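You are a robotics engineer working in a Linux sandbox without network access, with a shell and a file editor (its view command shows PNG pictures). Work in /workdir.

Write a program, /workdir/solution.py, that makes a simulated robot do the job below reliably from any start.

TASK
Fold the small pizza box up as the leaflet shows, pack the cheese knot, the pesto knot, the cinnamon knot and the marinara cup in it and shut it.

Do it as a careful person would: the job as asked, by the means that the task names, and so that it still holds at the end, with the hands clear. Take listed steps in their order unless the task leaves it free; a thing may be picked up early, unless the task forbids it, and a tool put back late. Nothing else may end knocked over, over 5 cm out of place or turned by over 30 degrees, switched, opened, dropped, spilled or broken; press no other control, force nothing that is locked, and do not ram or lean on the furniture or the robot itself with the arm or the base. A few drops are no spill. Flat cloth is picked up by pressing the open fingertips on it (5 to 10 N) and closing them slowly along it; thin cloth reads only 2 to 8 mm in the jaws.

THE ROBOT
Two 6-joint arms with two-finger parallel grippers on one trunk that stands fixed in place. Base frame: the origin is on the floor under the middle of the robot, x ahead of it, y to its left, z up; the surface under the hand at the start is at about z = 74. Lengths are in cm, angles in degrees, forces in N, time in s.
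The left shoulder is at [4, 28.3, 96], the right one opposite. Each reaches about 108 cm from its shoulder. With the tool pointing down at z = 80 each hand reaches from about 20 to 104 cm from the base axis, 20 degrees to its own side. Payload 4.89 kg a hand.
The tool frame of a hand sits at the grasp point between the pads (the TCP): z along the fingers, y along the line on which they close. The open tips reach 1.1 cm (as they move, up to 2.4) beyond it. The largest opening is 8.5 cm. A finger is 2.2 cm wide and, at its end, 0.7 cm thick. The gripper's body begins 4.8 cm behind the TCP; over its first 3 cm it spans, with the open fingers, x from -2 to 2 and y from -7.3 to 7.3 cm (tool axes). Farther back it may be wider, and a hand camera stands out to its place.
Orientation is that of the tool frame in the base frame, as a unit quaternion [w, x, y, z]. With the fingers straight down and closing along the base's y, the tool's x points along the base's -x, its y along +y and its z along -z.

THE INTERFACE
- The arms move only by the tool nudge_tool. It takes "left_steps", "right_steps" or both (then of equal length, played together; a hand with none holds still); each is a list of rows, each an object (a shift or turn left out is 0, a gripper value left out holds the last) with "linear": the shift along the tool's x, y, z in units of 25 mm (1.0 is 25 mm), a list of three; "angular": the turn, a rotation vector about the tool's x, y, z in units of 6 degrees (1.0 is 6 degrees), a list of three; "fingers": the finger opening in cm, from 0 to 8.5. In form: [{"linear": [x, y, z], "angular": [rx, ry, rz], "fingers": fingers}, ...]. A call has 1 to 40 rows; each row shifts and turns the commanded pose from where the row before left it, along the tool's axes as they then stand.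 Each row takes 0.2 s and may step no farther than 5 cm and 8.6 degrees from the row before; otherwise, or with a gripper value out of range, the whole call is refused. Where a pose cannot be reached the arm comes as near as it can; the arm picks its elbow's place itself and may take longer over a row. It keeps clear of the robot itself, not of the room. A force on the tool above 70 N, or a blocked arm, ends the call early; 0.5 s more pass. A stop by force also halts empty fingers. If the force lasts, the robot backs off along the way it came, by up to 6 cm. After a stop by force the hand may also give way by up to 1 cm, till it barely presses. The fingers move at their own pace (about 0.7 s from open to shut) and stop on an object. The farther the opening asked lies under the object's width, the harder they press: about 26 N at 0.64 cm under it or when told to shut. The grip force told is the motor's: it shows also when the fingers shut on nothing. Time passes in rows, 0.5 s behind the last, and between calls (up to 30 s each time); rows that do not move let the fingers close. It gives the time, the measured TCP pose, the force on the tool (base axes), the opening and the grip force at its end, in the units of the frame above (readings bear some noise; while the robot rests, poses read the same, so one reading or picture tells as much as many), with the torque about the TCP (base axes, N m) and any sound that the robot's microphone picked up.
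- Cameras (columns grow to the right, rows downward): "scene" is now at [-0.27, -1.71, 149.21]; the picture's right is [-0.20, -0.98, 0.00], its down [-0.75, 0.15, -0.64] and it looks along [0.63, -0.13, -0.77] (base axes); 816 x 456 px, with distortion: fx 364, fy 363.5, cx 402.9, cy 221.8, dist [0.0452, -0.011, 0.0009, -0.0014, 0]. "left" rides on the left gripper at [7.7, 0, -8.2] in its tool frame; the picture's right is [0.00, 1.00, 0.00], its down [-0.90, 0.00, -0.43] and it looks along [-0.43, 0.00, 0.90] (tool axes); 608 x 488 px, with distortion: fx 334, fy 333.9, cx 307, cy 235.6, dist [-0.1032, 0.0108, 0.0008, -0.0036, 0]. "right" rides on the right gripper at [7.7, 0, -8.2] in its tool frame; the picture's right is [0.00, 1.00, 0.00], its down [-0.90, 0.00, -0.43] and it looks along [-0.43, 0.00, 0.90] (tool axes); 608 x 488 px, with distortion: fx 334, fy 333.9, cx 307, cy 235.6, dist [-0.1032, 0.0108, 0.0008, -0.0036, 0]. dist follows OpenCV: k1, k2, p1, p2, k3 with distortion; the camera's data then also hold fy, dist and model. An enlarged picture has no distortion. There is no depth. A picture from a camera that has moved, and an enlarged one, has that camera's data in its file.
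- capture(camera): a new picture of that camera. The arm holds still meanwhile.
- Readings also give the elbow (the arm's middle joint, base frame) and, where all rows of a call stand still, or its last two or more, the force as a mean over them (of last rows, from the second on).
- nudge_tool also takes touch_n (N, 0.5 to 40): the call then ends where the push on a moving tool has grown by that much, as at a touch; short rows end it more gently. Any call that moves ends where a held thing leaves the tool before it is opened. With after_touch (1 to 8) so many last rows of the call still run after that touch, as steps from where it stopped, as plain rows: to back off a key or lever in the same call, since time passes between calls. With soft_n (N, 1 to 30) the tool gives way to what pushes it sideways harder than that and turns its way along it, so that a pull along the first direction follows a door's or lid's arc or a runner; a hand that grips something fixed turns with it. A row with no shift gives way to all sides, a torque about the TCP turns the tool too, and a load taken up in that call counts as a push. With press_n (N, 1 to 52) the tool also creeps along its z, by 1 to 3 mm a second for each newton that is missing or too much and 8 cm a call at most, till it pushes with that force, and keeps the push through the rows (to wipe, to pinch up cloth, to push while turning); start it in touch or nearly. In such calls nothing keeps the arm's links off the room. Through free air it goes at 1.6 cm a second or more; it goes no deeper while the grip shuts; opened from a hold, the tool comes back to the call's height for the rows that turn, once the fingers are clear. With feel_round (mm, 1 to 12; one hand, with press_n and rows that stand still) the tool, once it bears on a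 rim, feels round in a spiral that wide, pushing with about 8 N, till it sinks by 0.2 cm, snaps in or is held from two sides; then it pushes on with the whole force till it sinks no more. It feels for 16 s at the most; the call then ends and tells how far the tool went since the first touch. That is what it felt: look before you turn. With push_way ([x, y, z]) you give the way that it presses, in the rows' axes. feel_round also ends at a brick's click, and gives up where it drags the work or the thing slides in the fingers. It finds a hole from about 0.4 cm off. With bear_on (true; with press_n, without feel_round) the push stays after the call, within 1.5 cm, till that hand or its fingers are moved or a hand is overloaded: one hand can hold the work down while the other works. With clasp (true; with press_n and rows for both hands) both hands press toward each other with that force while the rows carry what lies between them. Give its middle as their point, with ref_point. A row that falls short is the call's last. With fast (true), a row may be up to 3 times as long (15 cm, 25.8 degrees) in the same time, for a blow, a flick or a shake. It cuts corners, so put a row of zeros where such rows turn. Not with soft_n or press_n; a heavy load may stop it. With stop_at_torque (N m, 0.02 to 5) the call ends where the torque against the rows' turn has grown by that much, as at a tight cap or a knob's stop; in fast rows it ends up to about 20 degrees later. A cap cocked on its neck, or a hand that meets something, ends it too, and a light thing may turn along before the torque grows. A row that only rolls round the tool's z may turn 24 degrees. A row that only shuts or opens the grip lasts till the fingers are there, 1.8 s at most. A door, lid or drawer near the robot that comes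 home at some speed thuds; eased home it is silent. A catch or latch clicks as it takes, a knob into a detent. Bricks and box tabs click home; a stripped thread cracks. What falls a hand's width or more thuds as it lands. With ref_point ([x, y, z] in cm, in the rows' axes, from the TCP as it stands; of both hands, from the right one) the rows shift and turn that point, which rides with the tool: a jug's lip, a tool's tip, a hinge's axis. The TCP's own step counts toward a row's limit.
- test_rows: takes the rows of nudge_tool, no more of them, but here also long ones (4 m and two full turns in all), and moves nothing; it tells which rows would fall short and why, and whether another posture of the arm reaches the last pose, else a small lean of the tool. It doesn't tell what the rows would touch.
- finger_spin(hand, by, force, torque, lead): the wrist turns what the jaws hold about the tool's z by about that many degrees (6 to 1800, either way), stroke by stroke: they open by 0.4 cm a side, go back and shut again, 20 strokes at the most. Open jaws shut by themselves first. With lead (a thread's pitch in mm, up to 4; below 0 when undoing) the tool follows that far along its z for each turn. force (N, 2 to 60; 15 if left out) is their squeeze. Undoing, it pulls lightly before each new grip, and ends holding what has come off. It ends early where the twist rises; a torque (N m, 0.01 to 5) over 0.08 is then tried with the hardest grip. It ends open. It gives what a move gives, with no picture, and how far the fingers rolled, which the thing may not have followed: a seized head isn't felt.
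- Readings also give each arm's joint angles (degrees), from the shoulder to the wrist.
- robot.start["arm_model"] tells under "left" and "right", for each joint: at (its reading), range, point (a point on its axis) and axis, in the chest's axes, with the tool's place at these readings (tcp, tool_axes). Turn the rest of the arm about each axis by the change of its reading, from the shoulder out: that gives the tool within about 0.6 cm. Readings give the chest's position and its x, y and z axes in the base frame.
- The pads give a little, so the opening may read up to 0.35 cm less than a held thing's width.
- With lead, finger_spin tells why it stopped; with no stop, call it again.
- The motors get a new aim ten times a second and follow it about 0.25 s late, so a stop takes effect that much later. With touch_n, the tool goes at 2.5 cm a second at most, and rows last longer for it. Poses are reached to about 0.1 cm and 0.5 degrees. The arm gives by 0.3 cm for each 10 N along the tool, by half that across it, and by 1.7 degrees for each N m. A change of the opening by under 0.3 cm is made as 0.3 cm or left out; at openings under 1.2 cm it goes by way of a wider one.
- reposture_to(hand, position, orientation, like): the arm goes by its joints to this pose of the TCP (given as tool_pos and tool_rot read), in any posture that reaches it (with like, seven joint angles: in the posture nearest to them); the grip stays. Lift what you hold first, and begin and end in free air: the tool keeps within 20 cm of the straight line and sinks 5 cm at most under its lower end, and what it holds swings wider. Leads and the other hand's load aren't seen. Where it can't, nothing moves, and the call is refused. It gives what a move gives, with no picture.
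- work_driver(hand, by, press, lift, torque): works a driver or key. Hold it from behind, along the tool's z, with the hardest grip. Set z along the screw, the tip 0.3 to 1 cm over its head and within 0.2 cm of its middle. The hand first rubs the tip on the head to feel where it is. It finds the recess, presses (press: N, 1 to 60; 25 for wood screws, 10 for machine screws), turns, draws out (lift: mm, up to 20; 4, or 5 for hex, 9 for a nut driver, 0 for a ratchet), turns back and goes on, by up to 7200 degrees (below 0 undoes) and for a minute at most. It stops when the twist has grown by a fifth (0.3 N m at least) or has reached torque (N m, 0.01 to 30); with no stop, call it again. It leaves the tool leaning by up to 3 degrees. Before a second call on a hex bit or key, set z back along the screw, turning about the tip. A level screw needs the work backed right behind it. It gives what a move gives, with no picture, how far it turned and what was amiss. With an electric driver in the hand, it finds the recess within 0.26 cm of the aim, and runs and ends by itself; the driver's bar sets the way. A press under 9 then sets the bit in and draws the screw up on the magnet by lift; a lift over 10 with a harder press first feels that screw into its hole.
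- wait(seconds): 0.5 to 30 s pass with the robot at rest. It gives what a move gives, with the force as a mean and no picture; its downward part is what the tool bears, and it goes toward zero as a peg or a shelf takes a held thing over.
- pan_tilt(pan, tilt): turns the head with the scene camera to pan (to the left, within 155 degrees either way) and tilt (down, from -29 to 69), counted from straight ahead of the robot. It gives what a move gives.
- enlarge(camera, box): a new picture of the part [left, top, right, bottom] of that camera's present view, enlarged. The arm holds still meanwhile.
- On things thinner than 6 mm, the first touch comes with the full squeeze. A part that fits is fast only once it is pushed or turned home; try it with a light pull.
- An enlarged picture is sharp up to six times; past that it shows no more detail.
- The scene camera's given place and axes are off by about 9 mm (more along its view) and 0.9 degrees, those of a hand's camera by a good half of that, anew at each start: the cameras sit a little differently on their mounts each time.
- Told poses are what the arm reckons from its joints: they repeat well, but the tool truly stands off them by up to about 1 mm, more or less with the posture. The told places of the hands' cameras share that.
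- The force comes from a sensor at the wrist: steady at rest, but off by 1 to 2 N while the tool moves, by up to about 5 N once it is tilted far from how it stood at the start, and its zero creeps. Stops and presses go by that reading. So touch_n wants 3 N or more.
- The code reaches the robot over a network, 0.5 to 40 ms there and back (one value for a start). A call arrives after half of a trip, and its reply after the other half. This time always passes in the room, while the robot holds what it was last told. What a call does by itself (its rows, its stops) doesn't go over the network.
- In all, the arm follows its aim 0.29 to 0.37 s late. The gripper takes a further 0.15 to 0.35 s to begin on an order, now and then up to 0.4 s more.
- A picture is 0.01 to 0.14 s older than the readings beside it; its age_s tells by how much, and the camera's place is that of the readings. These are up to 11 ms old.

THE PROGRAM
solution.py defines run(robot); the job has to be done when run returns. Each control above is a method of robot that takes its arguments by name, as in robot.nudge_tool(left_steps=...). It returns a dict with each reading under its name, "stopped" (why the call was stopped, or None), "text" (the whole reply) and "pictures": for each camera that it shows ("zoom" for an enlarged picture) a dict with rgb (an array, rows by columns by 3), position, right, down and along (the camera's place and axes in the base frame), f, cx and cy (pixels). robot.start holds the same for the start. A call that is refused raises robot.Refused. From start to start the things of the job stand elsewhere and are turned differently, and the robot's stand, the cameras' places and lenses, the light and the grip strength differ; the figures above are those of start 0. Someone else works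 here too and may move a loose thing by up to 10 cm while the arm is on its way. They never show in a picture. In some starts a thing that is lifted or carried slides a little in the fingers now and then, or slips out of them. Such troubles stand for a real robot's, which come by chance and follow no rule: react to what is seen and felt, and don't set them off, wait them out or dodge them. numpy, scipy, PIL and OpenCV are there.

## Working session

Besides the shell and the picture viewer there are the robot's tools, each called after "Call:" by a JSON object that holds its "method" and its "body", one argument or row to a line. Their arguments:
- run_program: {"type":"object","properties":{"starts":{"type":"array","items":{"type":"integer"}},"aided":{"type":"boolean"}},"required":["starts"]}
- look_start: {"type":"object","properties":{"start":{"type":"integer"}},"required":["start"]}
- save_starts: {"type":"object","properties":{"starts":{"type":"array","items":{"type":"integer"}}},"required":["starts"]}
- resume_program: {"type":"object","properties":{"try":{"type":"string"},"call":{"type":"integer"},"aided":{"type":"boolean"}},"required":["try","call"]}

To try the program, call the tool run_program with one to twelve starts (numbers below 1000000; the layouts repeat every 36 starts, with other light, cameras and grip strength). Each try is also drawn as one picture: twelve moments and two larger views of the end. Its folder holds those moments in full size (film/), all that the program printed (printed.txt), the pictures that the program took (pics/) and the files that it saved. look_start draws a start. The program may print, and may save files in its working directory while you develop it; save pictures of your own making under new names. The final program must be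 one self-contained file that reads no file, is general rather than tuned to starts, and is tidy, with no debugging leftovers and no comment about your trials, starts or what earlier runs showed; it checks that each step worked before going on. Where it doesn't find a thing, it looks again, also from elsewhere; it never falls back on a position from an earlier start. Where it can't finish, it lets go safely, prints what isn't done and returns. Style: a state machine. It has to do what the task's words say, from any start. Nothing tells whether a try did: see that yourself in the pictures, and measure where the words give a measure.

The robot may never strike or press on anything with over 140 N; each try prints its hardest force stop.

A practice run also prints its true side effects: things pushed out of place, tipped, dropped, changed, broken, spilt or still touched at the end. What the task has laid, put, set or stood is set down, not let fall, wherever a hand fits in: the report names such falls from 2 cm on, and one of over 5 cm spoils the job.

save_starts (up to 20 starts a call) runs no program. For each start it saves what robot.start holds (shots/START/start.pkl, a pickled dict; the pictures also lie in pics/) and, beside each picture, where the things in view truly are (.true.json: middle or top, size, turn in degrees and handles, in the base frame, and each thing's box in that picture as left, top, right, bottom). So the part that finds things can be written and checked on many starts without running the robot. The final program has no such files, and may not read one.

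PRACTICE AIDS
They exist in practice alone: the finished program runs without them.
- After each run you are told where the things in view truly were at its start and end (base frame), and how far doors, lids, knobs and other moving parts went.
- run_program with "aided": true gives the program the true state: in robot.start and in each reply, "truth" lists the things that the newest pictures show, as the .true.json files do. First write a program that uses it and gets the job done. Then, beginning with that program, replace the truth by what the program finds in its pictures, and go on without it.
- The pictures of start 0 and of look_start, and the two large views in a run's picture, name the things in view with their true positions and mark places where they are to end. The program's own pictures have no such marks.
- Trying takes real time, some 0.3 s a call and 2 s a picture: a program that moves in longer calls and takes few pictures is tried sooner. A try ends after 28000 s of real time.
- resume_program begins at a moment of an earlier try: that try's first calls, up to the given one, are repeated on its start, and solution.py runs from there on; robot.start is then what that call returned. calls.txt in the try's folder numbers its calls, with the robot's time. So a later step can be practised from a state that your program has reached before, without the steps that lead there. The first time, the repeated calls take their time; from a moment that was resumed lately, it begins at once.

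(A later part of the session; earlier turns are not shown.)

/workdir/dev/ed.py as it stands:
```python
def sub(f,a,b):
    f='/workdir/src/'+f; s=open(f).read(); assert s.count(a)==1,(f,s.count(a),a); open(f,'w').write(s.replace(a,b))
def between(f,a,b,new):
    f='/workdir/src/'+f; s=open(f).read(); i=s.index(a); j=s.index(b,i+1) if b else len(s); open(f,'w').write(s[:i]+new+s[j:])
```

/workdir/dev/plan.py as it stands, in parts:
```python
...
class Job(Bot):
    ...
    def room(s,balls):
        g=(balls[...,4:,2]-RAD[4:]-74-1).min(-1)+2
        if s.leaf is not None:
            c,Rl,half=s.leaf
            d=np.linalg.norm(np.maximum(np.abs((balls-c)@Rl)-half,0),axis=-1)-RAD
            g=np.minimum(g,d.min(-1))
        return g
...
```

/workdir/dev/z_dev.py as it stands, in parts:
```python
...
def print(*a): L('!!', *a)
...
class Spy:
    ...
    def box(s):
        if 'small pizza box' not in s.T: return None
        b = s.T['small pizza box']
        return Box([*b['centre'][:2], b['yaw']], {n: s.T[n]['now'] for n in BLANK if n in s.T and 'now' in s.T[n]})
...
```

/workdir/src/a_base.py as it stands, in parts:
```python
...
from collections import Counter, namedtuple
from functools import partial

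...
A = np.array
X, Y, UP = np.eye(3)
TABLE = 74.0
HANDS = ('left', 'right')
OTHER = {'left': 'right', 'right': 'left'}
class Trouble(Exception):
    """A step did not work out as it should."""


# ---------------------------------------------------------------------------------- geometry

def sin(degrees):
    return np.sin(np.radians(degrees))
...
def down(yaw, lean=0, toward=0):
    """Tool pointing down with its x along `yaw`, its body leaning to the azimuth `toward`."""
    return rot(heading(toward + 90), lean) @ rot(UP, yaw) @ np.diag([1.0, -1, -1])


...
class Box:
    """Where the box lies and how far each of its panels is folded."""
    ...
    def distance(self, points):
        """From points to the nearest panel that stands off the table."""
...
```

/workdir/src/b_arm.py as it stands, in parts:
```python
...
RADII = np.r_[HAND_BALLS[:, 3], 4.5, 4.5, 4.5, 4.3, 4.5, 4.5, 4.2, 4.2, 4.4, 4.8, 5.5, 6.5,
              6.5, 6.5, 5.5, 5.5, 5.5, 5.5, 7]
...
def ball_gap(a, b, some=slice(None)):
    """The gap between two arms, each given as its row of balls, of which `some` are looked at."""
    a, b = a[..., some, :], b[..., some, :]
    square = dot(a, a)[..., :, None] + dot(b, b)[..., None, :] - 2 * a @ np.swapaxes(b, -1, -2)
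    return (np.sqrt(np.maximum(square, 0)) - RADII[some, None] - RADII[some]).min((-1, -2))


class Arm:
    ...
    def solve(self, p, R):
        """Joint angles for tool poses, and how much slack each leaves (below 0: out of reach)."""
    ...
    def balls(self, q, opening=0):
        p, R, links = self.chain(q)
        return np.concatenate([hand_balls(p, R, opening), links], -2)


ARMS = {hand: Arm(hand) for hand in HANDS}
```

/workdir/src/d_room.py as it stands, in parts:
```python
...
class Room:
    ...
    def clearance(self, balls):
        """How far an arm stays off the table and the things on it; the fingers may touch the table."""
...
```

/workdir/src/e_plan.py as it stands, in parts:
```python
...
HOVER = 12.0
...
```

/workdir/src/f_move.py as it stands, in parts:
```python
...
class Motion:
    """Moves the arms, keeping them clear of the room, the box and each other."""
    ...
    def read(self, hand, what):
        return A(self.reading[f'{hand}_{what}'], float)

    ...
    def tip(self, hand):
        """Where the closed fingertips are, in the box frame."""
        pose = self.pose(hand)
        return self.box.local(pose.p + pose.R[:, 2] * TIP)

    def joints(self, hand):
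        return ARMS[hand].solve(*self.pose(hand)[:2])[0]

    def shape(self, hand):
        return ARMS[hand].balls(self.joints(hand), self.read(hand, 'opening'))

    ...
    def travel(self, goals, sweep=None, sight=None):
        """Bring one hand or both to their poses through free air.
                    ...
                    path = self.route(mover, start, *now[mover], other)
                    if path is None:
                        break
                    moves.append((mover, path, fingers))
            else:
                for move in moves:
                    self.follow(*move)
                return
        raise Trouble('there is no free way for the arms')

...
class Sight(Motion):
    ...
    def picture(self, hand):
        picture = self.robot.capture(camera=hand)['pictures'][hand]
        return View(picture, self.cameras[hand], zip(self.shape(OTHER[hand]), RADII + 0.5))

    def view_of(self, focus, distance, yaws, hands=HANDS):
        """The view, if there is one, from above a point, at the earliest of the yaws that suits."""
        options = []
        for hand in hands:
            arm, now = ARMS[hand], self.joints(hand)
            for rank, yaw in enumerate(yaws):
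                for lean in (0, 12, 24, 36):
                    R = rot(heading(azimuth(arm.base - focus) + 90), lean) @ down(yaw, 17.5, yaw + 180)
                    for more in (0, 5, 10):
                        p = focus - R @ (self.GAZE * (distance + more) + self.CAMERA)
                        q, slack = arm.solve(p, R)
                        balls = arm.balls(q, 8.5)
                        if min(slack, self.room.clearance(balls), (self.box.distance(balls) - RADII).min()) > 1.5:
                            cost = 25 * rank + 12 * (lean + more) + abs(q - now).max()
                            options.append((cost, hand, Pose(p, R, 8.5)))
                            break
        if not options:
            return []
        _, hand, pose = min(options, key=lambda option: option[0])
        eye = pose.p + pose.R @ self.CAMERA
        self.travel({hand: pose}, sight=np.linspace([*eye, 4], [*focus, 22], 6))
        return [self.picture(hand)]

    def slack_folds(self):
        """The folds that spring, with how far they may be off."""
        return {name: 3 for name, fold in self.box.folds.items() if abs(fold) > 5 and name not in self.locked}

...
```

```bash
cd /workdir && cat src/g_job.py
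```

```text
# ----------------------------------------------------------------------------------- the job

REST = {**dict.fromkeys(SIDES, 90), **dict.fromkeys(EARS + WINGS, 93), 'flap': 68}
LID = ('back wall', 'lid')


class Job(Sight):
    """The state machine: each state is a method that acts, checks and returns the next state."""
    TRIES, TROUBLES, SLIDES = 4, 14, 25

    def __init__(self, robot):
        super().__init__(robot)
        self.places, self.views, self.done, self.tries = {}, [], set(), Counter()
        self.groups, self.task = make_tasks(self.places), None
        self.skills = {**dict.fromkeys(SIDES + WINGS + ('flap',), self.fold_panel),
                       **dict.fromkeys(EARS, self.fold_ear), **dict.fromkeys(THINGS, self.pack),
                       'front': self.roll_front, 'lift': self.lift_lid, 'raise': self.raise_lid,
                       'shut': self.shut}

    def run(self):
        state = self.find_blank
        while state:
            try:
                state = state()
            except (Trouble, self.robot.Refused) as trouble:
                print(f'{state.__name__.replace("_", " ")}: {trouble}')
                self.tries['trouble'] += 1
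                state = (None if state == self.give_up else
                         self.give_up if self.tries['trouble'] > self.TROUBLES else self.recover)

    # ------------------------------------------------------------------------------- surveying

    def find_blank(self):
        """Look the table over for the flat blank, then set both cameras right by it."""
        self.room, self.box, self.views = Room(), Box(), []
        under = {hand: self.aim[hand].p * (1, 1, 0) + TABLE * UP for hand in HANDS}
        for ahead, aside in ((-8, 0), (25, 0), (-5, 35), (25, 35)):
            for hand in HANDS:
                self.views += self.view_of(under[hand] + (ahead, aside * ARMS[hand].side, 0), 52, [180], [hand])
            box, score = search_box(self.views, Box()) if ahead > 0 and self.views else (None, 0)
            if score > 0.45:
                break
        else:
            raise Trouble('the blank is not to be seen')
        close = []
        for hand in HANDS:
            for y, turns in ((-3, (0, 30, -30)), (7, (90, 270, 60, 240)), (18, (180, 150, 210))):
                close += self.view_of(box.world([0, y, 0]), 42, box.pose[2] + A(turns), [hand])
        learn_colours(close, box)
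        self.views += close
        self.box, share, _ = fit_box(self.views, box, slide=(3, 5), calibrate=True, reaches=(20, 14, 8, 5, 3, 3))
        if share < 0.7:
            raise Trouble('the blank does not show plainly')
        return self.find_tray

    def find_tray(self):
        """Look closer at whatever may be the knots and the cup, then chart the table."""
        found = [find_things(view) for view in self.views]
        hints = [knot[0] for knots, _ in found for knot in knots] + [cup for _, cups in found for cup in cups]
        while hints:
            crowd = max(([hint for hint in hints if norm(hint - middle) < 13] for middle in hints), key=len)
            focus = A([*np.mean(crowd, 0), TABLE])
            for yaws in ((180, 150, 210), (90, 270, 120, 240)):
                for view in self.view_of(focus, 39, yaws):
                    self.places.update(name_things(*find_things(view)) or {})
                    if self.places:
                        self.room.chart(self.views + [view], self.box, tray_under(self.places))
                        return self.choose
            hints = [hint for hint in hints if norm(hint - focus[:2]) > 13]
        raise Trouble('the knots and the cup are not to be seen')

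    # -------------------------------------------------------------------------------- deciding

    def pending(self):
        """The groups of steps that are still to do."""
        groups = [[task for task in group if task.name not in self.done] for group in self.groups]
        return [group for group in groups if group]

    def choose(self):
        """Take up a next step that can be done where the box lies, or have the box moved."""
        if not self.pending():
            return None
        self.places.update({name: self.box.world([*slot, 0])[:2] for name, slot in zip(THINGS, SLOTS)
                            if name in self.done})
        group = self.pending()[0]
        margins = [task.margin(self.room, self.box) for task in group]
        if max(margins) < 0.7:
            return self.slide_box
        self.task = group[np.argmax(margins)]
        if self.tries[self.task.name] >= self.TRIES:
            return self.give_up
        return self.skills[self.task.name]

    def judge(self, worked):
        """Note how the present step came out."""
        self.tries[self.task.name] += 1
        if worked:
            self.done.add(self.task.name)
        return self.choose

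    def let_go(self):
        """Open the fingers a little and lift both hands, the one that presses harder last."""
        for hand in sorted(HANDS, key=lambda hand: self.read(hand, 'force')[2]):
            self.settle(hand)
            if self.read(hand, 'opening') > 0.15 and self.tip(hand)[2] < 25:
                self.stay(hand, min(8.5, self.read(hand, 'opening') + 2))
            self.rise(hand)

    def recover(self):
        self.let_go()
        if not self.places:
            return self.find_blank
        name = self.task.name if self.task else None
        self.inspect((name,) if name in BLANK else FRONT if name == 'front' and name not in self.done else
                     LID if name in ('lift', 'raise', 'shut') else ())
        return self.choose

    def give_up(self):
        print('Not done:', ', '.join(task.name for group in self.pending() for task in group))
        self.let_go()

    def slide_box(self):
        """Slide the box towards a pose where the next steps can be done, as far as one grip goes."""
        self.tries['slide'] += 1
        if self.tries['slide'] > self.SLIDES:
            return self.give_up
        groups = self.pending()
        demands = [lambda box: max(task.margin(self.room, box) for task in groups[0])]
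        demands += [partial(task.margin, self.room) for group in groups for task in group]
        pinching = max(self.box.folds[name] for name in SIDES) > 70
        path = Moves(self.room, self.box, pinching).best(self.box, demands)
        if path is None:
            raise Trouble('there is no place for the next step')
        hand, p, R = plan_slide(self.room, self.box, path)
        if hand is None:
            raise Trouble('no hand reaches the box')
        before, fingers = self.box, 3 * pinching
        self.travel({hand: Pose(p[0] - 10 * R[0, :, 2], R[0], fingers)}, sweep=ARMS[hand].balls(ARMS[hand].solve(p, R)[0], 3))
        self.locate(hand)
        grip = Pose(self.box.world(before.local(p[0])), self.box.axes @ before.axes.T @ R[0])
        if pinching:
            self.feel_along(hand, [shifted(grip, -5 * grip.R[:, 2]), grip])
            self.stay(hand, 0)
            self.go(hand, list(map(Pose, p[1:], R[1:])), step=1.5, turn=3, rest=1)
        else:
            self.land(hand, grip)
            self.stay(hand, **self.pressing(hand, 11))
            self.go(hand, [shifted(self.aim[hand], each - p[0]) for each in p[1:]], step=1.2, rest=1,
                    **self.pressing(hand, 11))
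        self.box = self.box.at(path[len(p) - 1])
        self.stay(hand, fingers)
        self.rise(hand)
        self.inspect()
        return self.choose

    # --------------------------------------------------------------------------------- folding

    def take_stance(self, force, fingers=0):
        """Bring both hands over their places and have one of them hold the box down."""
        _, worker, way, (tip, R) = self.task.stance(self.room, self.box)
        holder = OTHER[worker]
        self.travel({worker: self.at(*way[0], fingers), holder: self.at(hovering(tip, R), R, 0)})
        self.locate(*HANDS)
        self.land(holder, self.at(tip, R))
        self.stay(holder, rest=6, bear_on=True, **self.pressing(holder, force))
        self.locate(worker)
        return worker, way

    def stand_off(self, worker):
        self.rise(worker)
        self.rise(OTHER[worker])

    def peel(self, hand, R, crease, out, reach, force, lift, curl=()):
        """Lift the edge of a panel off the table by friction, until a fingertip can get under it."""
        def at(out_by, height):
            return self.at(crease + out * (out_by + 1.1) + UP * height, R)

        def resistance():
            return (self.read(hand, 'force') - unloaded) @ self.box.axes @ out

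        self.feel_along(hand, [at(reach + 0.9, 9), at(reach + 0.9, 0.6)])
        self.stay(hand, rest=2)
        unloaded = self.read(hand, 'force')
        heights = np.cumsum(np.minimum(0.08 * 1.18 ** np.arange(40), 0.45))
        heights = heights[heights < reach * sin(lift)]
        for wanted, low in ((force, 0.03), (1.1 * force, -0.02), (1.2 * force, -0.07)):
            self.settle(hand)
            self.go(hand, [at(reach + 0.5, low)], step=0.4)
            push = wanted / 24
            for _ in range(5):
                self.go(hand, [at(reach - push, low)], step=0.4, rest=2)
                if resistance() > 0.93 * wanted:
                    break
                push += min((wanted - resistance()) / 18, 0.6)
            else:
                raise Trouble('the edge is not felt where it should be')
            shift = (self.tip(hand) - crease) @ out - 1.1 - reach
            self.box, push = self.box.at(self.box.pose + self.box.axes @ out * shift), push + shift
            self.go(hand, [at(np.sqrt(reach ** 2 - height ** 2) - push, height) for height in heights], step=1)
            lifted = resistance() > 2.5
            if lifted and curl:
                self.go(hand, [at(*curl)], step=0.3, rest=3)
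            self.go(hand, [at(reach + 0.8, self.tip(hand)[2]), at(reach + 0.8, 0.2)], step=1.5)
            if lifted:
                return
        raise Trouble('the edge slips off the fingers')

    def overfold(self):
        """How far to bend the present panel so that it springs back to where it should rest."""
        name = self.task.name
        short = REST[name] - self.box.folds[name] if self.box.folds[name] > 40 else 0
        return OVERFOLD[name] + np.clip(short / 0.62, 0, 6 + 20 * (name == 'flap'))

    def judge_fold(self, focus):
        name = self.task.name
        self.box = self.box.folded({name: REST[name]})
        self.inspect((name,), focus)
        return self.judge(self.box.folds[name] > REST[name] - 7 - 3 * self.tries[name])

    def fold_panel(self):
        """Fold up a side, a wing or the flap, past upright so that it stays standing."""
        name, top = self.task.name, self.overfold()
        panel, reach = BLANK[name], width(name)
        hand, way = self.take_stance(48)
        R, out, along = way[0][1], heading(panel.out), heading(panel.out + 90)
        crease = panel.hinge * (1, 1, 0)
        if self.box.folds[name] < 12:
            self.peel(hand, R, crease, out, reach, 26, 38)
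        else:
            self.feel_along(hand, [self.at(way[1][0] + UP, R)])
        self.go(hand, [self.at(crease + out * (reach + by) + 0.12 * UP, R) for by in (1.8, 0.4)], step=1)
        path = [self.at(tip, R) for tip in over_path(name, top, (way[-1][0] - crease) @ along)]
        self.go(hand, path, step=1, rest=20)
        self.go(hand, path[:-14:-3] + [shifted(path[-13], self.box.axes @ (2 * out + UP))], step=1.5)
        self.stand_off(hand)
        self.box = self.box.folded({ear: -35 for ear in EARS if BLANK[ear].parent == name})
        return self.judge_fold((0, 0) if name in SIDES else (0, 22))

    def fold_ear(self):
        """Sweep an ear round its crease, past square so that it stays turned in."""
        name, top = self.task.name, self.overfold()
        hand, ((_, R), *_) = self.take_stance(20)
        path = [self.at(tip, R) for tip in ear_path(name, R, top)]
        self.feel_along(hand, [shifted(path[0], 6 * UP), path[0]])
        self.go(hand, path, step=2, rest=14)
        self.go(hand, path[:6:-2], step=2)
        self.go(hand, [self.at(tip, R) for tip in side_push(name, R)[:3]], step=1.2, rest=3)
        self.go(hand, [self.at(side_push(name, R)[3], R)])
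        self.stand_off(hand)
        return self.judge_fold((0, 0))

    def stand_front(self, hand, R):
        """Push the front wall upright and its inner wall level; the fingertip stays on top of it."""
        wall, bent = self.box.folds['front wall'], sum(self.box.folds[name] for name in FRONT[1:])
        if bent > 55:
            path = [self.at(tip, R) for tip in hook_path(wall, min(bent, 110))]
            self.feel_along(hand, [shifted(path[0], 5 * UP), path[0]])
        else:
            path = [self.at(tip, R) for tip in front_path()]
            if self.box.corners('inner wall')[:, 2].max() > TABLE + 1.3:
                self.feel_along(hand, [self.at((0, -22, 9), R), self.at((0, -22, 0.5), R)])
            else:
                self.peel(hand, R, A([0, -9.65, 0]), -Y, 10.5, 13, 20, curl=(7.7, 4.5))
                path = [self.at(tip, R) for tip in front_path()]
        self.go(hand, path, step=1.3)
        return 5.7 - 3.3 * sin(np.clip(bent, 90, 110) - 90)

    def roll_front(self):
        """Raise the front wall, roll its inner wall over the ears and press the tabs home."""
        hand, way = self.take_stance(35)
        R = way[-1][1]

        def astride(y, z, opening, lean=0):
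            tilt = rot(X, -lean)
            return self.at((0, y, z + 0.7 * sin(lean)) - tilt[:, 1] * opening / 2, tilt @ R, opening)

        level = self.stand_front(hand, way[0][1])
        self.go(hand, [astride(-5.6, level, 0)], turn=8)
        self.rise(OTHER[hand])
        self.park(OTHER[hand], [self.at(*pose) for pose in way[-4:]])
        self.go(hand, [astride(-5.7, level, 0, 25)], turn=5)
        self.go(hand, [astride(-5.9, level, opening, 25) for opening in (1.3, 2.3, 3.3, 4.3, 5.2)], rest=3)
        self.go(hand, [astride(-5.9, level - 0.5 + lean / 50, 5.2, lean) for lean in (20, 15, 10, 5, 0)])
        self.go(hand, [astride(-5.9, 4.3, 5.2)], step=0.5)
        for y, z, opening in ((-5.9, 4.0, 4.2), (-6.2, 3.0, 3.7), (-7.0, 2.6, 2.9)):
            self.go(hand, [astride(y, z, opening)], rest=2)
        for lean, y, z, squeeze in ((8, -7.0, 2.3, 0), (16, -6.9, 1.8, 0), (24, -6.9, 1.3, 0), (30, -7.0, 1.05, 0),
                                    (30, -7.7, 1.05, 0.7), (30, -8.4, 1.05, 0.7), (30, -9.3, 1.05, 0.7)):
            tip, tilt, opening = wall_pinch(lean, y, z)
            self.go(hand, [self.at(tip, tilt @ R, max(0, opening - squeeze))], turn=3, rest=4 if squeeze else 2)
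        self.stay(hand, 5)
        self.go(hand, [self.at((0, -9.15, 6.5), R)], step=1)
        self.box = self.box.folded(dict.fromkeys(FRONT, 90))
        self.rise(hand)
        self.stay(hand, 0)
        self.locate(hand)
        self.go(hand, [self.at((0, -9.15, 6.5), R)])
        self.go(hand, [self.at((0, -9.15, 4.1), R)], step=0.5, rest=2)
        self.go(hand, [self.at((0, -9.25, 6.5), R)])
        self.stay(hand, 3)
        self.feel_along(hand, [self.at((0, -9.25, 3), R)])
        self.stay(hand, 0, rest=4)
        thickness = self.read(hand, 'opening')
        self.stay(hand, 3)
        self.rise(hand)
        locked = 0.6 < thickness < 1.4
        if locked:
            self.box, self.locked = self.box.folded(WALLED), tuple(WALLED)
        self.inspect(() if locked else FRONT, (0, 0))
        return self.judge(locked)

    def swing(self):
        """How far the lid's edge stands up from the table, as an angle about the back wall's foot."""
        _, y, z = lid_point(*(self.box.folds[name] for name in LID))
        return azimuth((y - 9.65, z))

    def lift_lid(self):
        """Lift the lid by its flap so that its creases give and it stays off the table."""
        hand, way = self.take_stance(20, fingers=4.5)
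        yaw, (tip, R) = azimuth(way[0][1][:, 0]), way[1]
        self.feel_along(hand, [self.at(tip + (0, 0.7, 6), R), self.at(tip + (0, 0.7, 0), R)])
        self.go(hand, [self.at(tip, R, 0)], rest=4)
        path = [self.at(*flap_grip(swing, yaw)) for swing in range(5, 70, 5)]
        self.go(hand, path, rest=3)
        self.go(hand, path[:3:-1])
        self.stay(hand, 4)
        self.go(hand, [shifted(path[4], -5 * path[4].R[:, 2])])
        self.box = self.box.folded({'back wall': 15, 'lid': 5})
        self.stand_off(hand)
        self.inspect(LID, (0, 16))
        return self.judge(self.swing() > 6)

    def swing_up(self, hand):
        """Get a fingertip under the lid's edge and swing the lid upright."""
        self.feel_along(hand, [self.at(BEHIND_LID + 14 * UP, down(90)), self.at(BEHIND_LID, down(90))])
        self.go(hand, [self.at(lid_arc(swing), down(90)) for swing in (9, 14, 20, 26, 32, 40, 50, 60, 70, 80, 90)],
                step=1.5)

    def raise_lid(self):
        """Stand the back wall up against the ears; the lid then leans back, open."""
        hand, _ = self.take_stance(20)
        self.swing_up(hand)
        self.go(hand, [self.at((0, y, z), BACK_PUSH) for y, z in ((13.9, 18), (13.4, 10), (12.6, 6), (10.6, 4.5))],
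                step=1.5, rest=5)
        self.go(hand, [self.at((0, y, z), BACK_PUSH) for y, z in ((14, 5), (24, 12), (28, 26))], step=2)
        self.box = self.box.folded({'back wall': 30, 'lid': 5})
        self.stand_off(hand)
        self.inspect(LID, (0, 12))
        return self.judge(self.swing() > 12)

    def shut(self):
        """Swing the lid over, tuck its flap in behind the front wall and press it home."""
        hand, _ = self.take_stance(10)
        tucker = OTHER[hand]

        def push(*swings):
            return [self.at(*lid_push(swing)) for swing in swings]

        def tuck(y, z):
            return self.at(A([0, y, z]) + 1.1 * TUCK[:, 0], TUCK)

        self.swing_up(hand)
        self.go(hand, push(100, 110, 120, 128), step=1)
        self.go(tucker, [tuck(-8.6, 7.5), tuck(-12.3, 8)], rest=1)
        self.settle(tucker)
        self.go(hand, push(135, 140, 145, 150, 155, 160, 164), step=1)
        self.go(tucker, [tuck(-7.6, 8)], step=0.7, rest=1)
        self.go_together({hand: push(166, 168, 170, 172),
                          tucker: [tuck(-7.6 - 0.15 * k, 8 - 0.38 * k) for k in (1, 2, 3, 4)]})
        self.go(tucker, [tuck(-11, 7), tuck(-16, 14)])
        self.go(hand, push(180, 185), step=0.4, rest=4, touch_n=25)
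        self.go(hand, push(165), step=0.5)
        self.box = self.box.folded({'back wall': 90, 'lid': 90, 'flap': 90})
        self.rise(hand, 20)
        self.rise(tucker, 20)
        self.inspect(LID, (0, 0))
        return self.judge(self.swing() > 160)

    # --------------------------------------------------------------------------------- packing

    def spot(self, view):
        """Note where a view shows the things to be; tells if the one to pack is among them."""
        knots, cups = find_things(view)
        sought = self.task.name
        names, middles = (THINGS[3:], cups) if sought == THINGS[3] else (THINGS[:3], [knot[0] for knot in knots])
        if middles:
            gaps = norm(A([self.places[name] for name in names])[:, None] - A(middles))
            for row, column in zip(*linear_sum_assignment(np.minimum(gaps, 30) ** 2)):
                if names[row] == sought and gaps[row, column] < 25:
                    self.places[sought] = middles[column]
                    return True
        return False

    def seek(self):
        """Look for the thing to pack from above its last place."""
        focus = A([*self.places[self.task.name], TABLE])
        for yaws, distance in (((180, 150, 210, 120, 240), 32), ((90, 270, 60, 300), 42), ((0, 30, 330), 42)):
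            if any(map(self.spot, self.view_of(focus, distance, yaws))):
                return
        raise Trouble(f'the {self.task.name} is not to be seen')

    def floor_under(self, place):
        """The height of what a thing stands on: the box's base, the tray or the table."""
        point = A([*place, TABLE])
        return CARD if abs(self.box.local(point)).max() < 9 else 0.4 * (self.room.lookup(point)[2] < -1)

    def close_softly(self, hand):
        """Narrow the fingers bit by bit, each time from wider open, until they just hold."""
        for opening in np.arange(5.2, 3.3, -0.15):
            pose = self.aim[hand]
            self.go(hand, [pose._replace(fingers=fingers) for fingers in (opening + 0.5, opening)], rest=3)
            if self.read(hand, 'grasp_force') > 2.2:
                return
        raise Trouble('there is nothing between the fingers')

    def carries(self, hand):
        """Whether the thing is still between the fingers, by their force or else by a look."""
        if self.read(hand, 'grasp_force') > 0.8:
            return True
        view, pose = self.picture(hand), self.pose(hand)
        points = pose.p + A([(x, y, 0.8) for x in (0, 1) for y in (-1, 0, 1)]) @ pose.R.T
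        return doughy(view.read(view.colour, view.project(points))[:, :2] - view.camera.table).mean() > 0.5

    def carry(self, hand, path):
        """Take the held thing along a path and lower it at the end; tells if it got there."""
        for first in [0, *range(1, len(path) - 1, 8)]:
            leg = path[first:min(first + 8, len(path) - 1)] if first else path[:1]
            self.go(hand, leg, step=2, rest=2)
            if not self.carries(hand):
                self.places[self.task.name] = leg[len(leg) // 2].p[:2]
                return False
        if self.go(hand, [shifted(path[-1], 1.5 * UP)], step=1, touch_n=6) and self.tip(hand)[2] > 3:
            raise Trouble('the thing meets something on its way down')
        self.go(hand, path[-1:], step=0.4, rest=1, touch_n=5)
        self.places[self.task.name] = path[-1].p[:2]
        return True

    def pack(self):
        """Take the next thing gently, carry it low into the box and set it down in its slot."""
        name, slot = self.task.name, self.task.slot
        _, hand, first, then = self.task.reach(self.room, self.box)
        expected, target = self.places[name], self.box.world([*slot, CARD + 2.7])
        line = np.linspace([*expected, TABLE + 9], target, 6)
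        sweep = ARMS[hand].solve(line, A([down(yaw) for yaw in np.linspace(first, then, 6)]))[0]
        self.travel({hand: Pose(A([*expected, TABLE + 13]), down(first), 7)}, sweep=ARMS[hand].balls(sweep, 7))
        if not self.spot(self.picture(hand)):
            self.seek()
            return self.choose
        place = self.places[name]
        if norm(place - expected) > 1.5:
            return self.choose
        grip = Pose(A([*place, TABLE + self.floor_under(place) + 2.65]), down(first))
        self.feel_along(hand, [shifted(grip, 7 * UP), grip])
        self.close_softly(hand)
        path = carry_path(self.box, place, target[:2]) + 2.65 * UP
        path = list(map(Pose, path, map(down, np.linspace(first, then, len(path)))))
        try:
            self.carry(hand, path + [Pose(target, down(then))])
        except Trouble:
            reached = norm(A([pose.p for pose in path]) - self.pose(hand).p).argmin()
            self.carry(hand, path[reached::-1] + [grip])
        self.stay(hand, self.read(hand, 'opening') + 1.3)
        self.rise(hand)
        if not any(map(self.spot, self.inspect(focus=(0, 0)))):
            self.seek()
        return self.judge(norm(self.box.local(A([*self.places[name], TABLE]))[:2] - slot) < 1.5)


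def run(robot):
    Job(robot).run()
```

```bash
cd /workdir && cat dev/z_dev.py dev/mk.py dev/mock.py dev/ld.py dev/lg.sh dev/sh.sh dev/ed.py
```

```text
# ======================================================= development hook (not in the final program)
import pickle, time, base64, zlib, builtins, traceback
np.set_printoptions(precision=2, suppress=True, linewidth=200)
_log = open('log.txt', 'w')
def L(*a): _log.write(' '.join(str(x) for x in a) + '\n'); _log.flush()
def print(*a): L('!!', *a)
def short(n): return ''.join(w[0] for w in n.split()).upper() if ' ' in n else n.upper()
class Spy:
    def __init__(s, robot):
        s.r, s.start, s.Refused, s.n, s.T, s.clock, s.lastmove = robot, robot.start, robot.Refused, 0, {}, 0, 0
        s.take(robot.start)
    def take(s, r):
        s.seen = set()
        for t in r.get('truth') or []:
            n = t['name'].replace('small pizza box ', '').replace('lid wing', 'wing').replace('lid flap', 'flap')
            s.T[n] = t; s.seen.add(n)
        if 'clock' in r: s.clock, s.lastmove = r['clock'], s.n
        return r
    def __getattr__(s, name):
        def call(**k):
            s.n += 1; r = s.take(getattr(s.r, name)(**k))
            if name != 'capture':
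                extra = [l[:150] for l in r['text'].split('\n') if not l.startswith(('left_', 'right_', 'chest', 'head pan', 'clock', 'left joints', 'right joints', 'stops so far'))]
                J = s.job
                for h in HANDS:
                    if h + '_steps' in k:
                        L(f"  [{s.n}] t={s.clock} {h[0]} n{len(k[h+'_steps'])} tip {J.box.local(A(r[h+'_tool_pos'])+Rotation.from_quat(np.roll(r[h+'_tool_rot'],-1)).as_matrix()[:,2]*TIP)} F {A(r[h+'_force'])@J.box.axes} op {r[h+'_opening']} gf {r[h+'_grasp_force']}", *extra, '|', s.state())
            return r
        return call
    def box(s):
        if 'small pizza box' not in s.T: return None
        b = s.T['small pizza box']
        return Box([*b['centre'][:2], b['yaw']], {n: s.T[n]['now'] for n in BLANK if n in s.T and 'now' in s.T[n]})
    def state(s):
        b = s.box()
        if b is None: return ''
        return f"{b.pose} " + ' '.join(f"{short(n)}={b.folds[n]:.0f}" for n in BLANK if n in s.seen and abs(b.folds[n]) > 1.5)
DATA = []
def compare(self, tag, names=()):
    t = self.robot.box()
    if t is None: L(f' ~ {tag}', self.box.pose, ' '.join(f"{short(n)} {self.box.folds[n]:.0f}" for n in names)); return
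    L(f' ~ [{self.robot.n}] {tag} err', np.r_[t.local(self.box.origin)[:2], wrap(self.box.pose[2] - t.pose[2])], ' '.join(f"{short(n)} {self.box.folds[n]:.0f}/{t.folds[n]:.0f}" for n in names))
def cheat(self, names):
    t = self.robot.box()
    if OVERRIDE and t is not None:
        self.box = self.box.folded({n: t.folds[n] for n in BLANK if n not in self.locked})
        if OVERRIDE > 1 or norm((self.box.pose - t.pose)[:2]) > 0.7: self.box = self.box.at(t.pose)
_picture, _locate, _inspect, _choose, _judge = Sight.picture, Sight.locate, Sight.inspect, Job.choose, Job.judge
def picture(self, hand):
    v = _picture(self, hand); t = self.robot.box()
    DATA.append(dict(n=self.robot.n, hand=hand, other=self.shape(OTHER[hand]), tag=getattr(self, 'tag', None), task=self.task and self.task.name, prior=(self.box.pose, self.box.folds), locked=self.locked,
                     truth=t and (t.pose, t.folds), seen=set(self.robot.seen), things={n: self.robot.T[n]['centre'] for n in THINGS if n in self.robot.T}, camera=dict(vars(self.cameras[hand]))))
    return v
def looked(original, tag):
    def wrapper(self, *a, **k):
        names = (a[0] if a else ()) if tag == 'inspect' else ()
        self.tag = (tag, names, self.robot.n); out = []
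        try:
            out = original(self, *a, **k)
        except Trouble as e:
            L(' ~ FAILED', tag, e)
            if not OVERRIDE or 'free way' in str(e) or 'short' in str(e): raise
            self.box = self.box.at(self.robot.box().pose)
        finally:
            self.tag = None
        compare(self, tag, names); cheat(self, names)
        return out
    return wrapper
def choose(self):
    if self.views: self.views = []; compare(self, 'survey'); L(' things', {short(n): p - self.robot.T[n]['centre'][:2] if n in self.robot.T else p for n, p in self.places.items()})
    state = dict(maps=np.round(self.room.maps * 4).clip(-127, 127).astype(np.int8), box=(self.box.pose, self.box.folds), cameras={h: vars(c) for h, c in self.cameras.items()}, places=self.places, done=self.done, locked=self.locked)
    pickle.dump(state, open(f'state{self.robot.lastmove}.pkl', 'wb')); pickle.dump(DATA, open('looks.pkl', 'wb'))
    t0 = time.time(); nxt = _choose(self)
    if nxt: L(f'== [{self.robot.lastmove}] t={self.robot.clock} {nxt.__name__} {self.task.name if nxt.__name__ not in ("slide_box", "give_up") else ""} box {self.box.pose}')
    if nxt and STOP and self.task and self.task.name == STOP: return None
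    return nxt
def judge(self, worked):
    L(' ~ judge', self.task.name, 'ok' if worked else 'NOT OK'); return _judge(self, worked)
Sight.picture, Sight.locate, Sight.inspect, Job.choose, Job.judge = picture, looked(_locate, 'locate'), looked(_inspect, 'inspect'), choose, judge
def run(robot):
    spy = Spy(robot); job = spy.job = Job(spy); t0 = time.process_time()
    if RESUME:
        s = pickle.loads(zlib.decompress(base64.b64decode(RESUME)))
        job.room.maps = s['maps'].astype(np.float32) / 4; job.box = Box(*s['box']); job.places.update(s['places']); job.done, job.locked = s['done'], s['locked']
        for h in HANDS: vars(job.cameras[h]).update(s['cameras'][h])
        job.find_blank = job.choose
    try:
        job.run()
    except Exception:
        L(traceback.format_exc()); raise
    finally:
        pickle.dump(DATA, open('looks.pkl', 'wb')); L(f'== END t={spy.clock} calls {spy.n} cpu {time.process_time() - t0:.0f}', spy.state())
#!/usr/bin/env python3
# usage: mk.py [final] [o=1] [stop=name] [resume=runs/040_start0/state123.pkl]
import sys,glob,base64,zlib,py_compile
a=dict(x.split('=',1) if '=' in x else (x,1) for x in sys.argv[1:])
s=''.join(open(f).read() for f in sorted(glob.glob('/workdir/src/[a-y]_*.py')))
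if 'final' not in a:
    r=base64.b64encode(zlib.compress(open(a['resume'],'rb').read(),9)).decode() if 'resume' in a else ''
    s+=f"\n\nOVERRIDE={a.get('o',0)}\nSTOP={a.get('stop')!r}\nRESUME={r!r}\n"+open('/workdir/dev/z_dev.py').read()+(open(a['extra']).read() if 'extra' in a else '')
open('/workdir/solution.py','w').write(s); py_compile.compile('/workdir/solution.py',doraise=True); print('ok',len(s))
exec(open('/workdir/dev/ld.py').read())
class Refused(Exception): pass
class Robot:
    Refused=Refused
    def __init__(s,st):
        s.p={h:A(st[h+'_tool_pos'],float) for h in HANDS}; s.R={h:down(180) for h in HANDS}; s.op={h:8.5 for h in HANDS}; s.t=0; s.n=0; s.F={h:np.zeros(3) for h in HANDS}; s.gf=0; s.mingap=9; s.start=s.reply()
    def reply(s,stop=None):
        r={'stopped':stop,'text':''}
        for h in HANDS: r.update({h+'_tool_pos':s.p[h],h+'_tool_rot':np.roll(Rotation.from_matrix(s.R[h]).as_quat(),1),h+'_opening':s.op[h],h+'_force':s.F[h],h+'_grasp_force':3})
        return r
    def nudge_tool(s,**k):
        s.n+=1; n=0
        for h in HANDS:
            rows=k.get(h+'_steps',[]); assert len(rows)<=40; n=max(n,len(rows)); p0=s.p[h]
            for r in rows:
                d=A(r['linear'])*2.5; w=A(r['angular'])*6; assert norm(d)<=5 and norm(w)<=8.6,(d,w)
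                s.p[h]=s.p[h]+s.R[h]@d; s.R[h]=s.R[h]@Rotation.from_rotvec(w,degrees=True).as_matrix(); s.op[h]=r.get('fingers',s.op[h]); assert 0<=s.op[h]<=8.5
                q,sl=ARMS[h].solve(s.p[h],s.R[h]); o=OTHER[h]
                g=ball_gap(ARMS[h].balls(q,s.op[h]),ARMS[o].balls(ARMS[o].solve(s.p[o],s.R[o])[0],s.op[o]))
                if sl<0 or g<0: print('   BAD',s.job.task and s.job.task.name,h,'slack %.1f gap %.1f'%(sl,g),s.job.tip(h))
            if rows and k.get('touch_n')==4: s.p[h]=s.p[h]+1.2*UP; s.t+=2; return s.reply('changed by')
            if rows and s.job.task and s.job.task.name in list(BLANK)+['front']:
                nm=s.job.task.name; s.F[h]=s.job.box.axes@heading(BLANK[nm].out if nm in BLANK else -90)*(22 if nm in BLANK else 12)*(s.job.tip(h)[2]<0.1 and norm(s.p[h]-p0)>.2)
            if rows and s.op[h]==0 and s.job.task and s.job.task.name=='front' and s.job.tip(h)[2]==3: s.op[h]=1
        s.t+=.5+.2*n*(2.5 if 'touch_n' in k else 1)
        return s.reply()
def inspect(self,names=(),focus=(0,7)):
    v=self.view_of(self.box.world([*focus,0]),38,self.box.pose[2]+A((0,180,30,210,-30,150,60,240,-60,120)))
    if not v: print('   no view')
    return v
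def spot(self,view): return True
Sight.picture=lambda s,h:1; Sight.locate=lambda s,*h:None; Sight.inspect=inspect; Job.spot=spot
_c=Job.choose
def choose(self):
    t0=time.time(); n=_c(self)
    if n: self.log.append(f"{'SLIDE' if n.__name__=='slide_box' else ''.join(w[0] for w in self.task.name.split())}@{self.robot.t:.0f}")
    return n
Job.choose=choose
def judge(self,w): self.done.add(self.task.name); self.locked=(); self.box=self.box.folded(WALLED) if self.task.name=='front' else self.box; return self.choose
Job.judge=judge
_t=Motion.travel
def travel(self,goals,**k):
    try: return _t(self,goals,**k)
    except Trouble:
        pickle.dump((goals,k,self.reading,self.box.pose,self.box.folds,self.room.maps),open('/tmp/fail.pkl','wb')); raise SystemExit('no way')
Motion.travel=travel
for path in sorted(glob.glob('/workdir/runs/%s*/room.pkl'%sys.argv[1])):
    maps,pose,things,yaw=pickle.load(open(path,'rb')); st=start(int(path.split('start')[1].split('/')[0]))
    for h in HANDS: st[h+'_tool_pos'][2]=115
    R=Robot(st); J=R.job=Job(R); J.room.maps=maps; J.box=Box(pose); J.places.update(things); J.find_blank=J.choose; J.log=[]; t0=time.time()
    J.run(); print(path[14:26],*J.log,'calls',R.n,'cpu %.0f'%(time.time()-t0),flush=True)
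import glob,pickle,json,time,sys,os
from PIL import Image
for f in sorted(glob.glob('/workdir/src/[a-y]_*.py')): exec(compile(open(f).read(),f,'exec'))
np.set_printoptions(precision=2,suppress=True,linewidth=200)
def truth(s):
    T={}
    for c in ['scene','left','right']:
        for t in json.load(open(f'/workdir/shots/{s}/pics/000_{c}.true.json'))['things']: T[t['name']]=t
    return T
def start(s): return pickle.load(open(f'/workdir/shots/{s}/start.pkl','rb'))
def tpose(T): b=T['small pizza box']; return A([*b['centre'][:2],b['yaw']])
def overlay(rgb,view,box,k=2):
    im=cv2.resize(rgb,None,fx=k,fy=k,interpolation=cv2.INTER_CUBIC); e=Edges(box,view)
    for p,r in zip(e.pixels,e.rim): cv2.circle(im,(int(round((p[0]+.5)*k-.5)),int(round((p[1]+.5)*k-.5))),1,(255,0,0) if r else (0,0,255),-1)
    return im
def sheet(tiles,n,name='m'):
    tiles=list(tiles); tiles+=[tiles[0]*0]*(-len(tiles)%n)
    Image.fromarray(np.vstack([np.hstack(tiles[i:i+n]) for i in range(0,len(tiles),n)])).save(f'/workdir/pics/{name}.png')
def looks(run):
    d=glob.glob(f'/workdir/runs/{run}*')[0]; D=pickle.load(open(d+'/looks.pkl','rb'))
    P=[p for p in sorted(glob.glob(d+'/pics/*_left.png')+glob.glob(d+'/pics/*_right.png'),key=lambda p:int(os.path.basename(p).split('_')[0])) if not os.path.basename(p).startswith('000')][-len(D):]
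    assert len(P)==len(D),(len(P),len(D))
    for e,p in zip(D,P):
        assert p.endswith(e['hand']+'.png'); e['file']=p; e['run']=os.path.basename(d)
    return D
def picture(e):
    j=json.load(open(e['file'][:-3]+'json')); j=j.get('camera',j) if isinstance(j.get('camera'),dict) else j
    j['rgb']=A(Image.open(e['file']).convert('RGB')); return j
def view(e,cam=None):
    if cam is None: cam=Camera(); vars(cam).update(e['camera'])
    p=picture(e); v=View(p,cam,zip(e['other'],RADII+0.5)); v.rgb=p['rgb']; return v
def label(im,t):
    im=np.ascontiguousarray(im); cv2.putText(im,t,(4,16),cv2.FONT_HERSHEY_SIMPLEX,0.55,(0,0,0),3); cv2.putText(im,t,(4,16),cv2.FONT_HERSHEY_SIMPLEX,0.55,(255,255,0),1); return im
#!/bin/bash
# summary of logs: lg.sh 041 [pattern]
for d in /workdir/runs/$1*; do echo "#### $d"; grep -E "${2:-^==|^!!|^ ~|^ things|Error|^Traceback|File}" $d/log.txt | sed -E 's/ +/ /g; s/\[ /[/g' | cut -c1-${3:-170}; done
#!/bin/bash
# sh.sh RUN FROM TO [width]: calls of a log
awk -v a=$2 -v b=$3 '{ if (match($0,/\[[0-9]+\]/)) { n=substr($0,RSTART+1,RLENGTH-2)+0 }; if (n>=a && n<=b) print }' /workdir/runs/$1*/log.txt | sed -E 's/ +/ /g; s/\[ /[/g; s/ \]/]/g; s/stopped in row ([0-9]+) \([a-z]+ hand\): the force on the tool changed[^|]*/TOUCH\1 /; s/stopped in row ([0-9]+) \(([a-z]+) hand\): the force on the tool passed[^|]*/LIMIT\1\2 /; s/ op 0.0 gf [0-9.]+//; s/ t=[0-9.]+//; s/([0-9]\.[0-9])[0-9]+( [-0-9. ]+\] *(op|\||TOU|LIM))/\1\2/g' | sed -E "s/ (${5:-XXX})=-?[0-9]+//g" | cut -c1-${4:-170}
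def sub(f,a,b):
    f='/workdir/src/'+f; s=open(f).read(); assert s.count(a)==1,(f,s.count(a),a); open(f,'w').write(s.replace(a,b))
def between(f,a,b,new):
    f='/workdir/src/'+f; s=open(f).read(); i=s.index(a); j=s.index(b,i+1) if b else len(s); open(f,'w').write(s[:i]+new+s[j:])
```

```bash
cd /workdir && sed -i 's/(22 if nm in BLANK else 12)\*(s.job.tip(h)\[2\]<0.1 and norm(s.p\[h\]-p0)>.2)/(26 if nm in BLANK else 13)*(s.job.tip(h)[2]<6 and norm(s.p[h]-p0)>.2 and not k.get("touch_n"))/' dev/mock.py && time python3 dev/mock.py 039 2>&1 | cut -c1-400 | tail -40
```

```text
039_start0/r rs@0 SLIDE@47 ls@64 rbe@109 lbe@145 rfe@190 lfe@232 SLIDE@270 f@295 f@377 rw@420 SLIDE@464 lw@492 l@538 r@566 ck@607 pk@636 ck@661 mc@687 SLIDE@713 s@733 calls 323 cpu 8
   BAD pesto knot left slack 20.1 gap -0.9 [-3.4   3.6   0.63]
   BAD pesto knot left slack 19.4 gap -1.5 [-3.4   3.6   0.63]
   BAD pesto knot left slack 19.4 gap -1.5 [-3.4   3.6   0.63]
039_start12/ ls@0 SLIDE@47 rs@78 lfe@131 rbe@173 lbe@213 SLIDE@249 rfe@285 f@324 rw@404 SLIDE@451 f@471 lw@517 l@564 r@596 ck@634 pk@667 ck@694 mc@727 s@753 calls 317 cpu 9
no way
real	0m21.983s
user	0m21.490s
sys	0m0.152s
```

```bash
cd /workdir && cat > /tmp/dbg.py <<'E'
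exec(open('/workdir/dev/ld.py').read())
goals,k,reading,pose,folds,maps=pickle.load(open('/tmp/fail.pkl','rb'))
print({h:(g.p,g.R[:,2],g.R[:,0]) for h,g in goals.items()},list(k),pose,{n:f for n,f in folds.items() if f})
class R: start=reading
M=Motion(R); M.room.maps=maps; M.box=Box(pose,folds)
for h in HANDS: print(h,M.pose(h).p,M.joints(h),M.tip(h))
for h,g in goals.items():
    q,sl=ARMS[h].solve(g.p,g.R); b=ARMS[h].balls(q,3); print(h,q,sl,M.room.clearance(b),(M.box.distance(b)-RADII).min(),ball_gap(b,M.shape(OTHER[h])))
for h in HANDS:
    b=M.shape(h); print(h,'now',M.room.clearance(b),(M.box.distance(b)-RADII).min())
E
python3 /tmp/dbg.py
```

```text
{'left': (array([ 30.42, -40.49, 101.87]), array([ 0.3 , -0.04, -0.95]), array([ 0.95, -0.12,  0.3 ]))} ['sight'] [  43.86  -61.36 -337.08] {'front wall': 90, 'wall top': 90, 'inner wall': 90, 'right side': 90, 'right wing': 93, 'right front ear': 90, 'right back ear': 90, 'left side': 90, 'left front ear': 90, 'left back ear': 90}
left [ 43.62 -29.97  88.52] [  52.9    49.69   56.26  105.95   90.   -104.17] [12.01 29.   12.15]
right [ 35.47 -46.45  88.4 ] [ -42.88  -12.04  138.46  108.05   81.94 -157.1 ] [-1.92 17.81 12.18]
left [  68.85   51.42   37.16   97.06  105.36 -119.37] 4.250471704741699 16.0 24.259669395653972 -2.600830984275647
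left now 11.576749835241829 8.184237377377542
right now 16.0 10.311981474609164
```

```bash
cd /workdir && cat > /tmp/e.py <<'E'
exec(open('/workdir/dev/ed.py').read())
sub('a_base.py','''    """A step did not work out as it should."""
''','''    """A step did not work out as it should."""


class Blocked(Trouble):
    """There is no free way for the arms; nothing has moved."""
''')
s=open('/workdir/src/f_move.py').read().replace("raise Trouble('there is no free way for the arms')","raise Blocked('there is no free way for the arms')"); open('/workdir/src/f_move.py','w').write(s)
between('f_move.py',"        if not options:\n","    def slack_folds",'''        for _, hand, pose in sorted(options, key=lambda option: option[0])[:8]:
            eye = pose.p + pose.R @ self.CAMERA
            with suppress(Blocked):
                self.travel({hand: pose}, sight=np.linspace([*eye, 4], [*focus, 22], 6))
                return [self.picture(hand)]
        return []

''')
sub('a_base.py',"from functools","from contextlib import suppress\nfrom functools")
E
python3 /tmp/e.py; sed -i "s/raise SystemExit('no way')/print('   no way',self.task and self.task.name,list(k)); raise/" dev/mock.py; sed -i "s/'slack %.1f gap %.1f'%(sl,g),s.job.tip(h))/'slack %.1f gap %.1f'%(sl,g),s.job.tip(h),[f.name for f in __import__('traceback').extract_stack()][-7:-1])/" dev/mock.py; time python3 dev/mock.py 039 2>&1 | cut -c1-400 | tail -40
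```

```text
039_start0/r rs@0 SLIDE@47 ls@64 rbe@109 lbe@145 rfe@190 lfe@232 SLIDE@270 f@295 f@377 rw@420 SLIDE@464 lw@492 l@538 r@566 ck@607 pk@636 ck@661 mc@687 SLIDE@713 s@733 calls 323 cpu 8
   BAD pesto knot left slack 20.1 gap -0.9 [-3.4   3.6   0.63] ['<module>', 'run', 'pack', 'rise', 'go', 'go_together']
   BAD pesto knot left slack 19.4 gap -1.5 [-3.4   3.6   0.63] ['<module>', 'run', 'pack', 'rise', 'go', 'go_together']
   BAD pesto knot left slack 19.4 gap -1.5 [-3.4   3.6   0.63] ['<module>', 'run', 'pack', 'rise', 'go', 'go_together']
039_start12/ ls@0 SLIDE@47 rs@78 lfe@131 rbe@173 lbe@213 SLIDE@249 rfe@285 f@324 rw@404 SLIDE@451 f@471 lw@517 l@564 r@596 ck@634 pk@667 ck@694 mc@727 s@753 calls 317 cpu 9
   no way right wing ['sight']
039_start2/r SLIDE@0 rs@18 SLIDE@63 ls@80 lbe@125 rbe@161 SLIDE@199 lfe@231 rfe@263 f@296 rw@376 f@424 SLIDE@468 lw@484 SLIDE@532 l@556 r@586 ck@624 pk@650 ck@677 mc@702 s@725 calls 321 cpu 8
039_start29/ ls@0 SLIDE@48 rs@63 lfe@114 rbe@156 lbe@196 SLIDE@234 rfe@269 f@304 rw@384 SLIDE@429 f@445 lw@491 l@543 r@578 ck@612 pk@648 ck@676 mc@709 s@738 calls 316 cpu 10
039_start30/ SLIDE@0 ls@18 SLIDE@67 rs@81 rbe@127 SLIDE@163 rfe@194 lfe@232 lbe@266 SLIDE@297 f@316 rw@396 f@452 SLIDE@496 lw@511 SLIDE@559 l@586 r@619 ck@662 pk@687 ck@712 mc@737 s@761 calls 326 cpu 9
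039_start4/r rs@0 SLIDE@47 ls@71 lfe@120 rbe@159 lbe@191 rfe@223 f@264 SLIDE@347 rw@372 lw@418 f@462 l@515 r@544 SLIDE@588 ck@606 pk@628 ck@659 mc@684 s@716 calls 309 cpu 12
real	0m56.458s
user	0m55.677s
sys	0m0.209s
```

```bash
cd /workdir && cat > /tmp/e.py <<'E'
exec(open('/workdir/dev/ed.py').read())
sub('g_job.py','''        line = np.linspace([*expected, TABLE + 9], target, 6)
        sweep = ARMS[hand].solve(line, A([down(yaw) for yaw in np.linspace(first, then, 6)]))[0]
''','''        line = np.r_[np.linspace([*expected, TABLE + 9], target, 6), [target + HOVER * UP]]
        sweep = ARMS[hand].solve(line, A([down(yaw) for yaw in [*np.linspace(first, then, 6), then]]))[0]
''')
E
python3 /tmp/e.py; dev/mk.py o=1
```

```text
ok 98421
```

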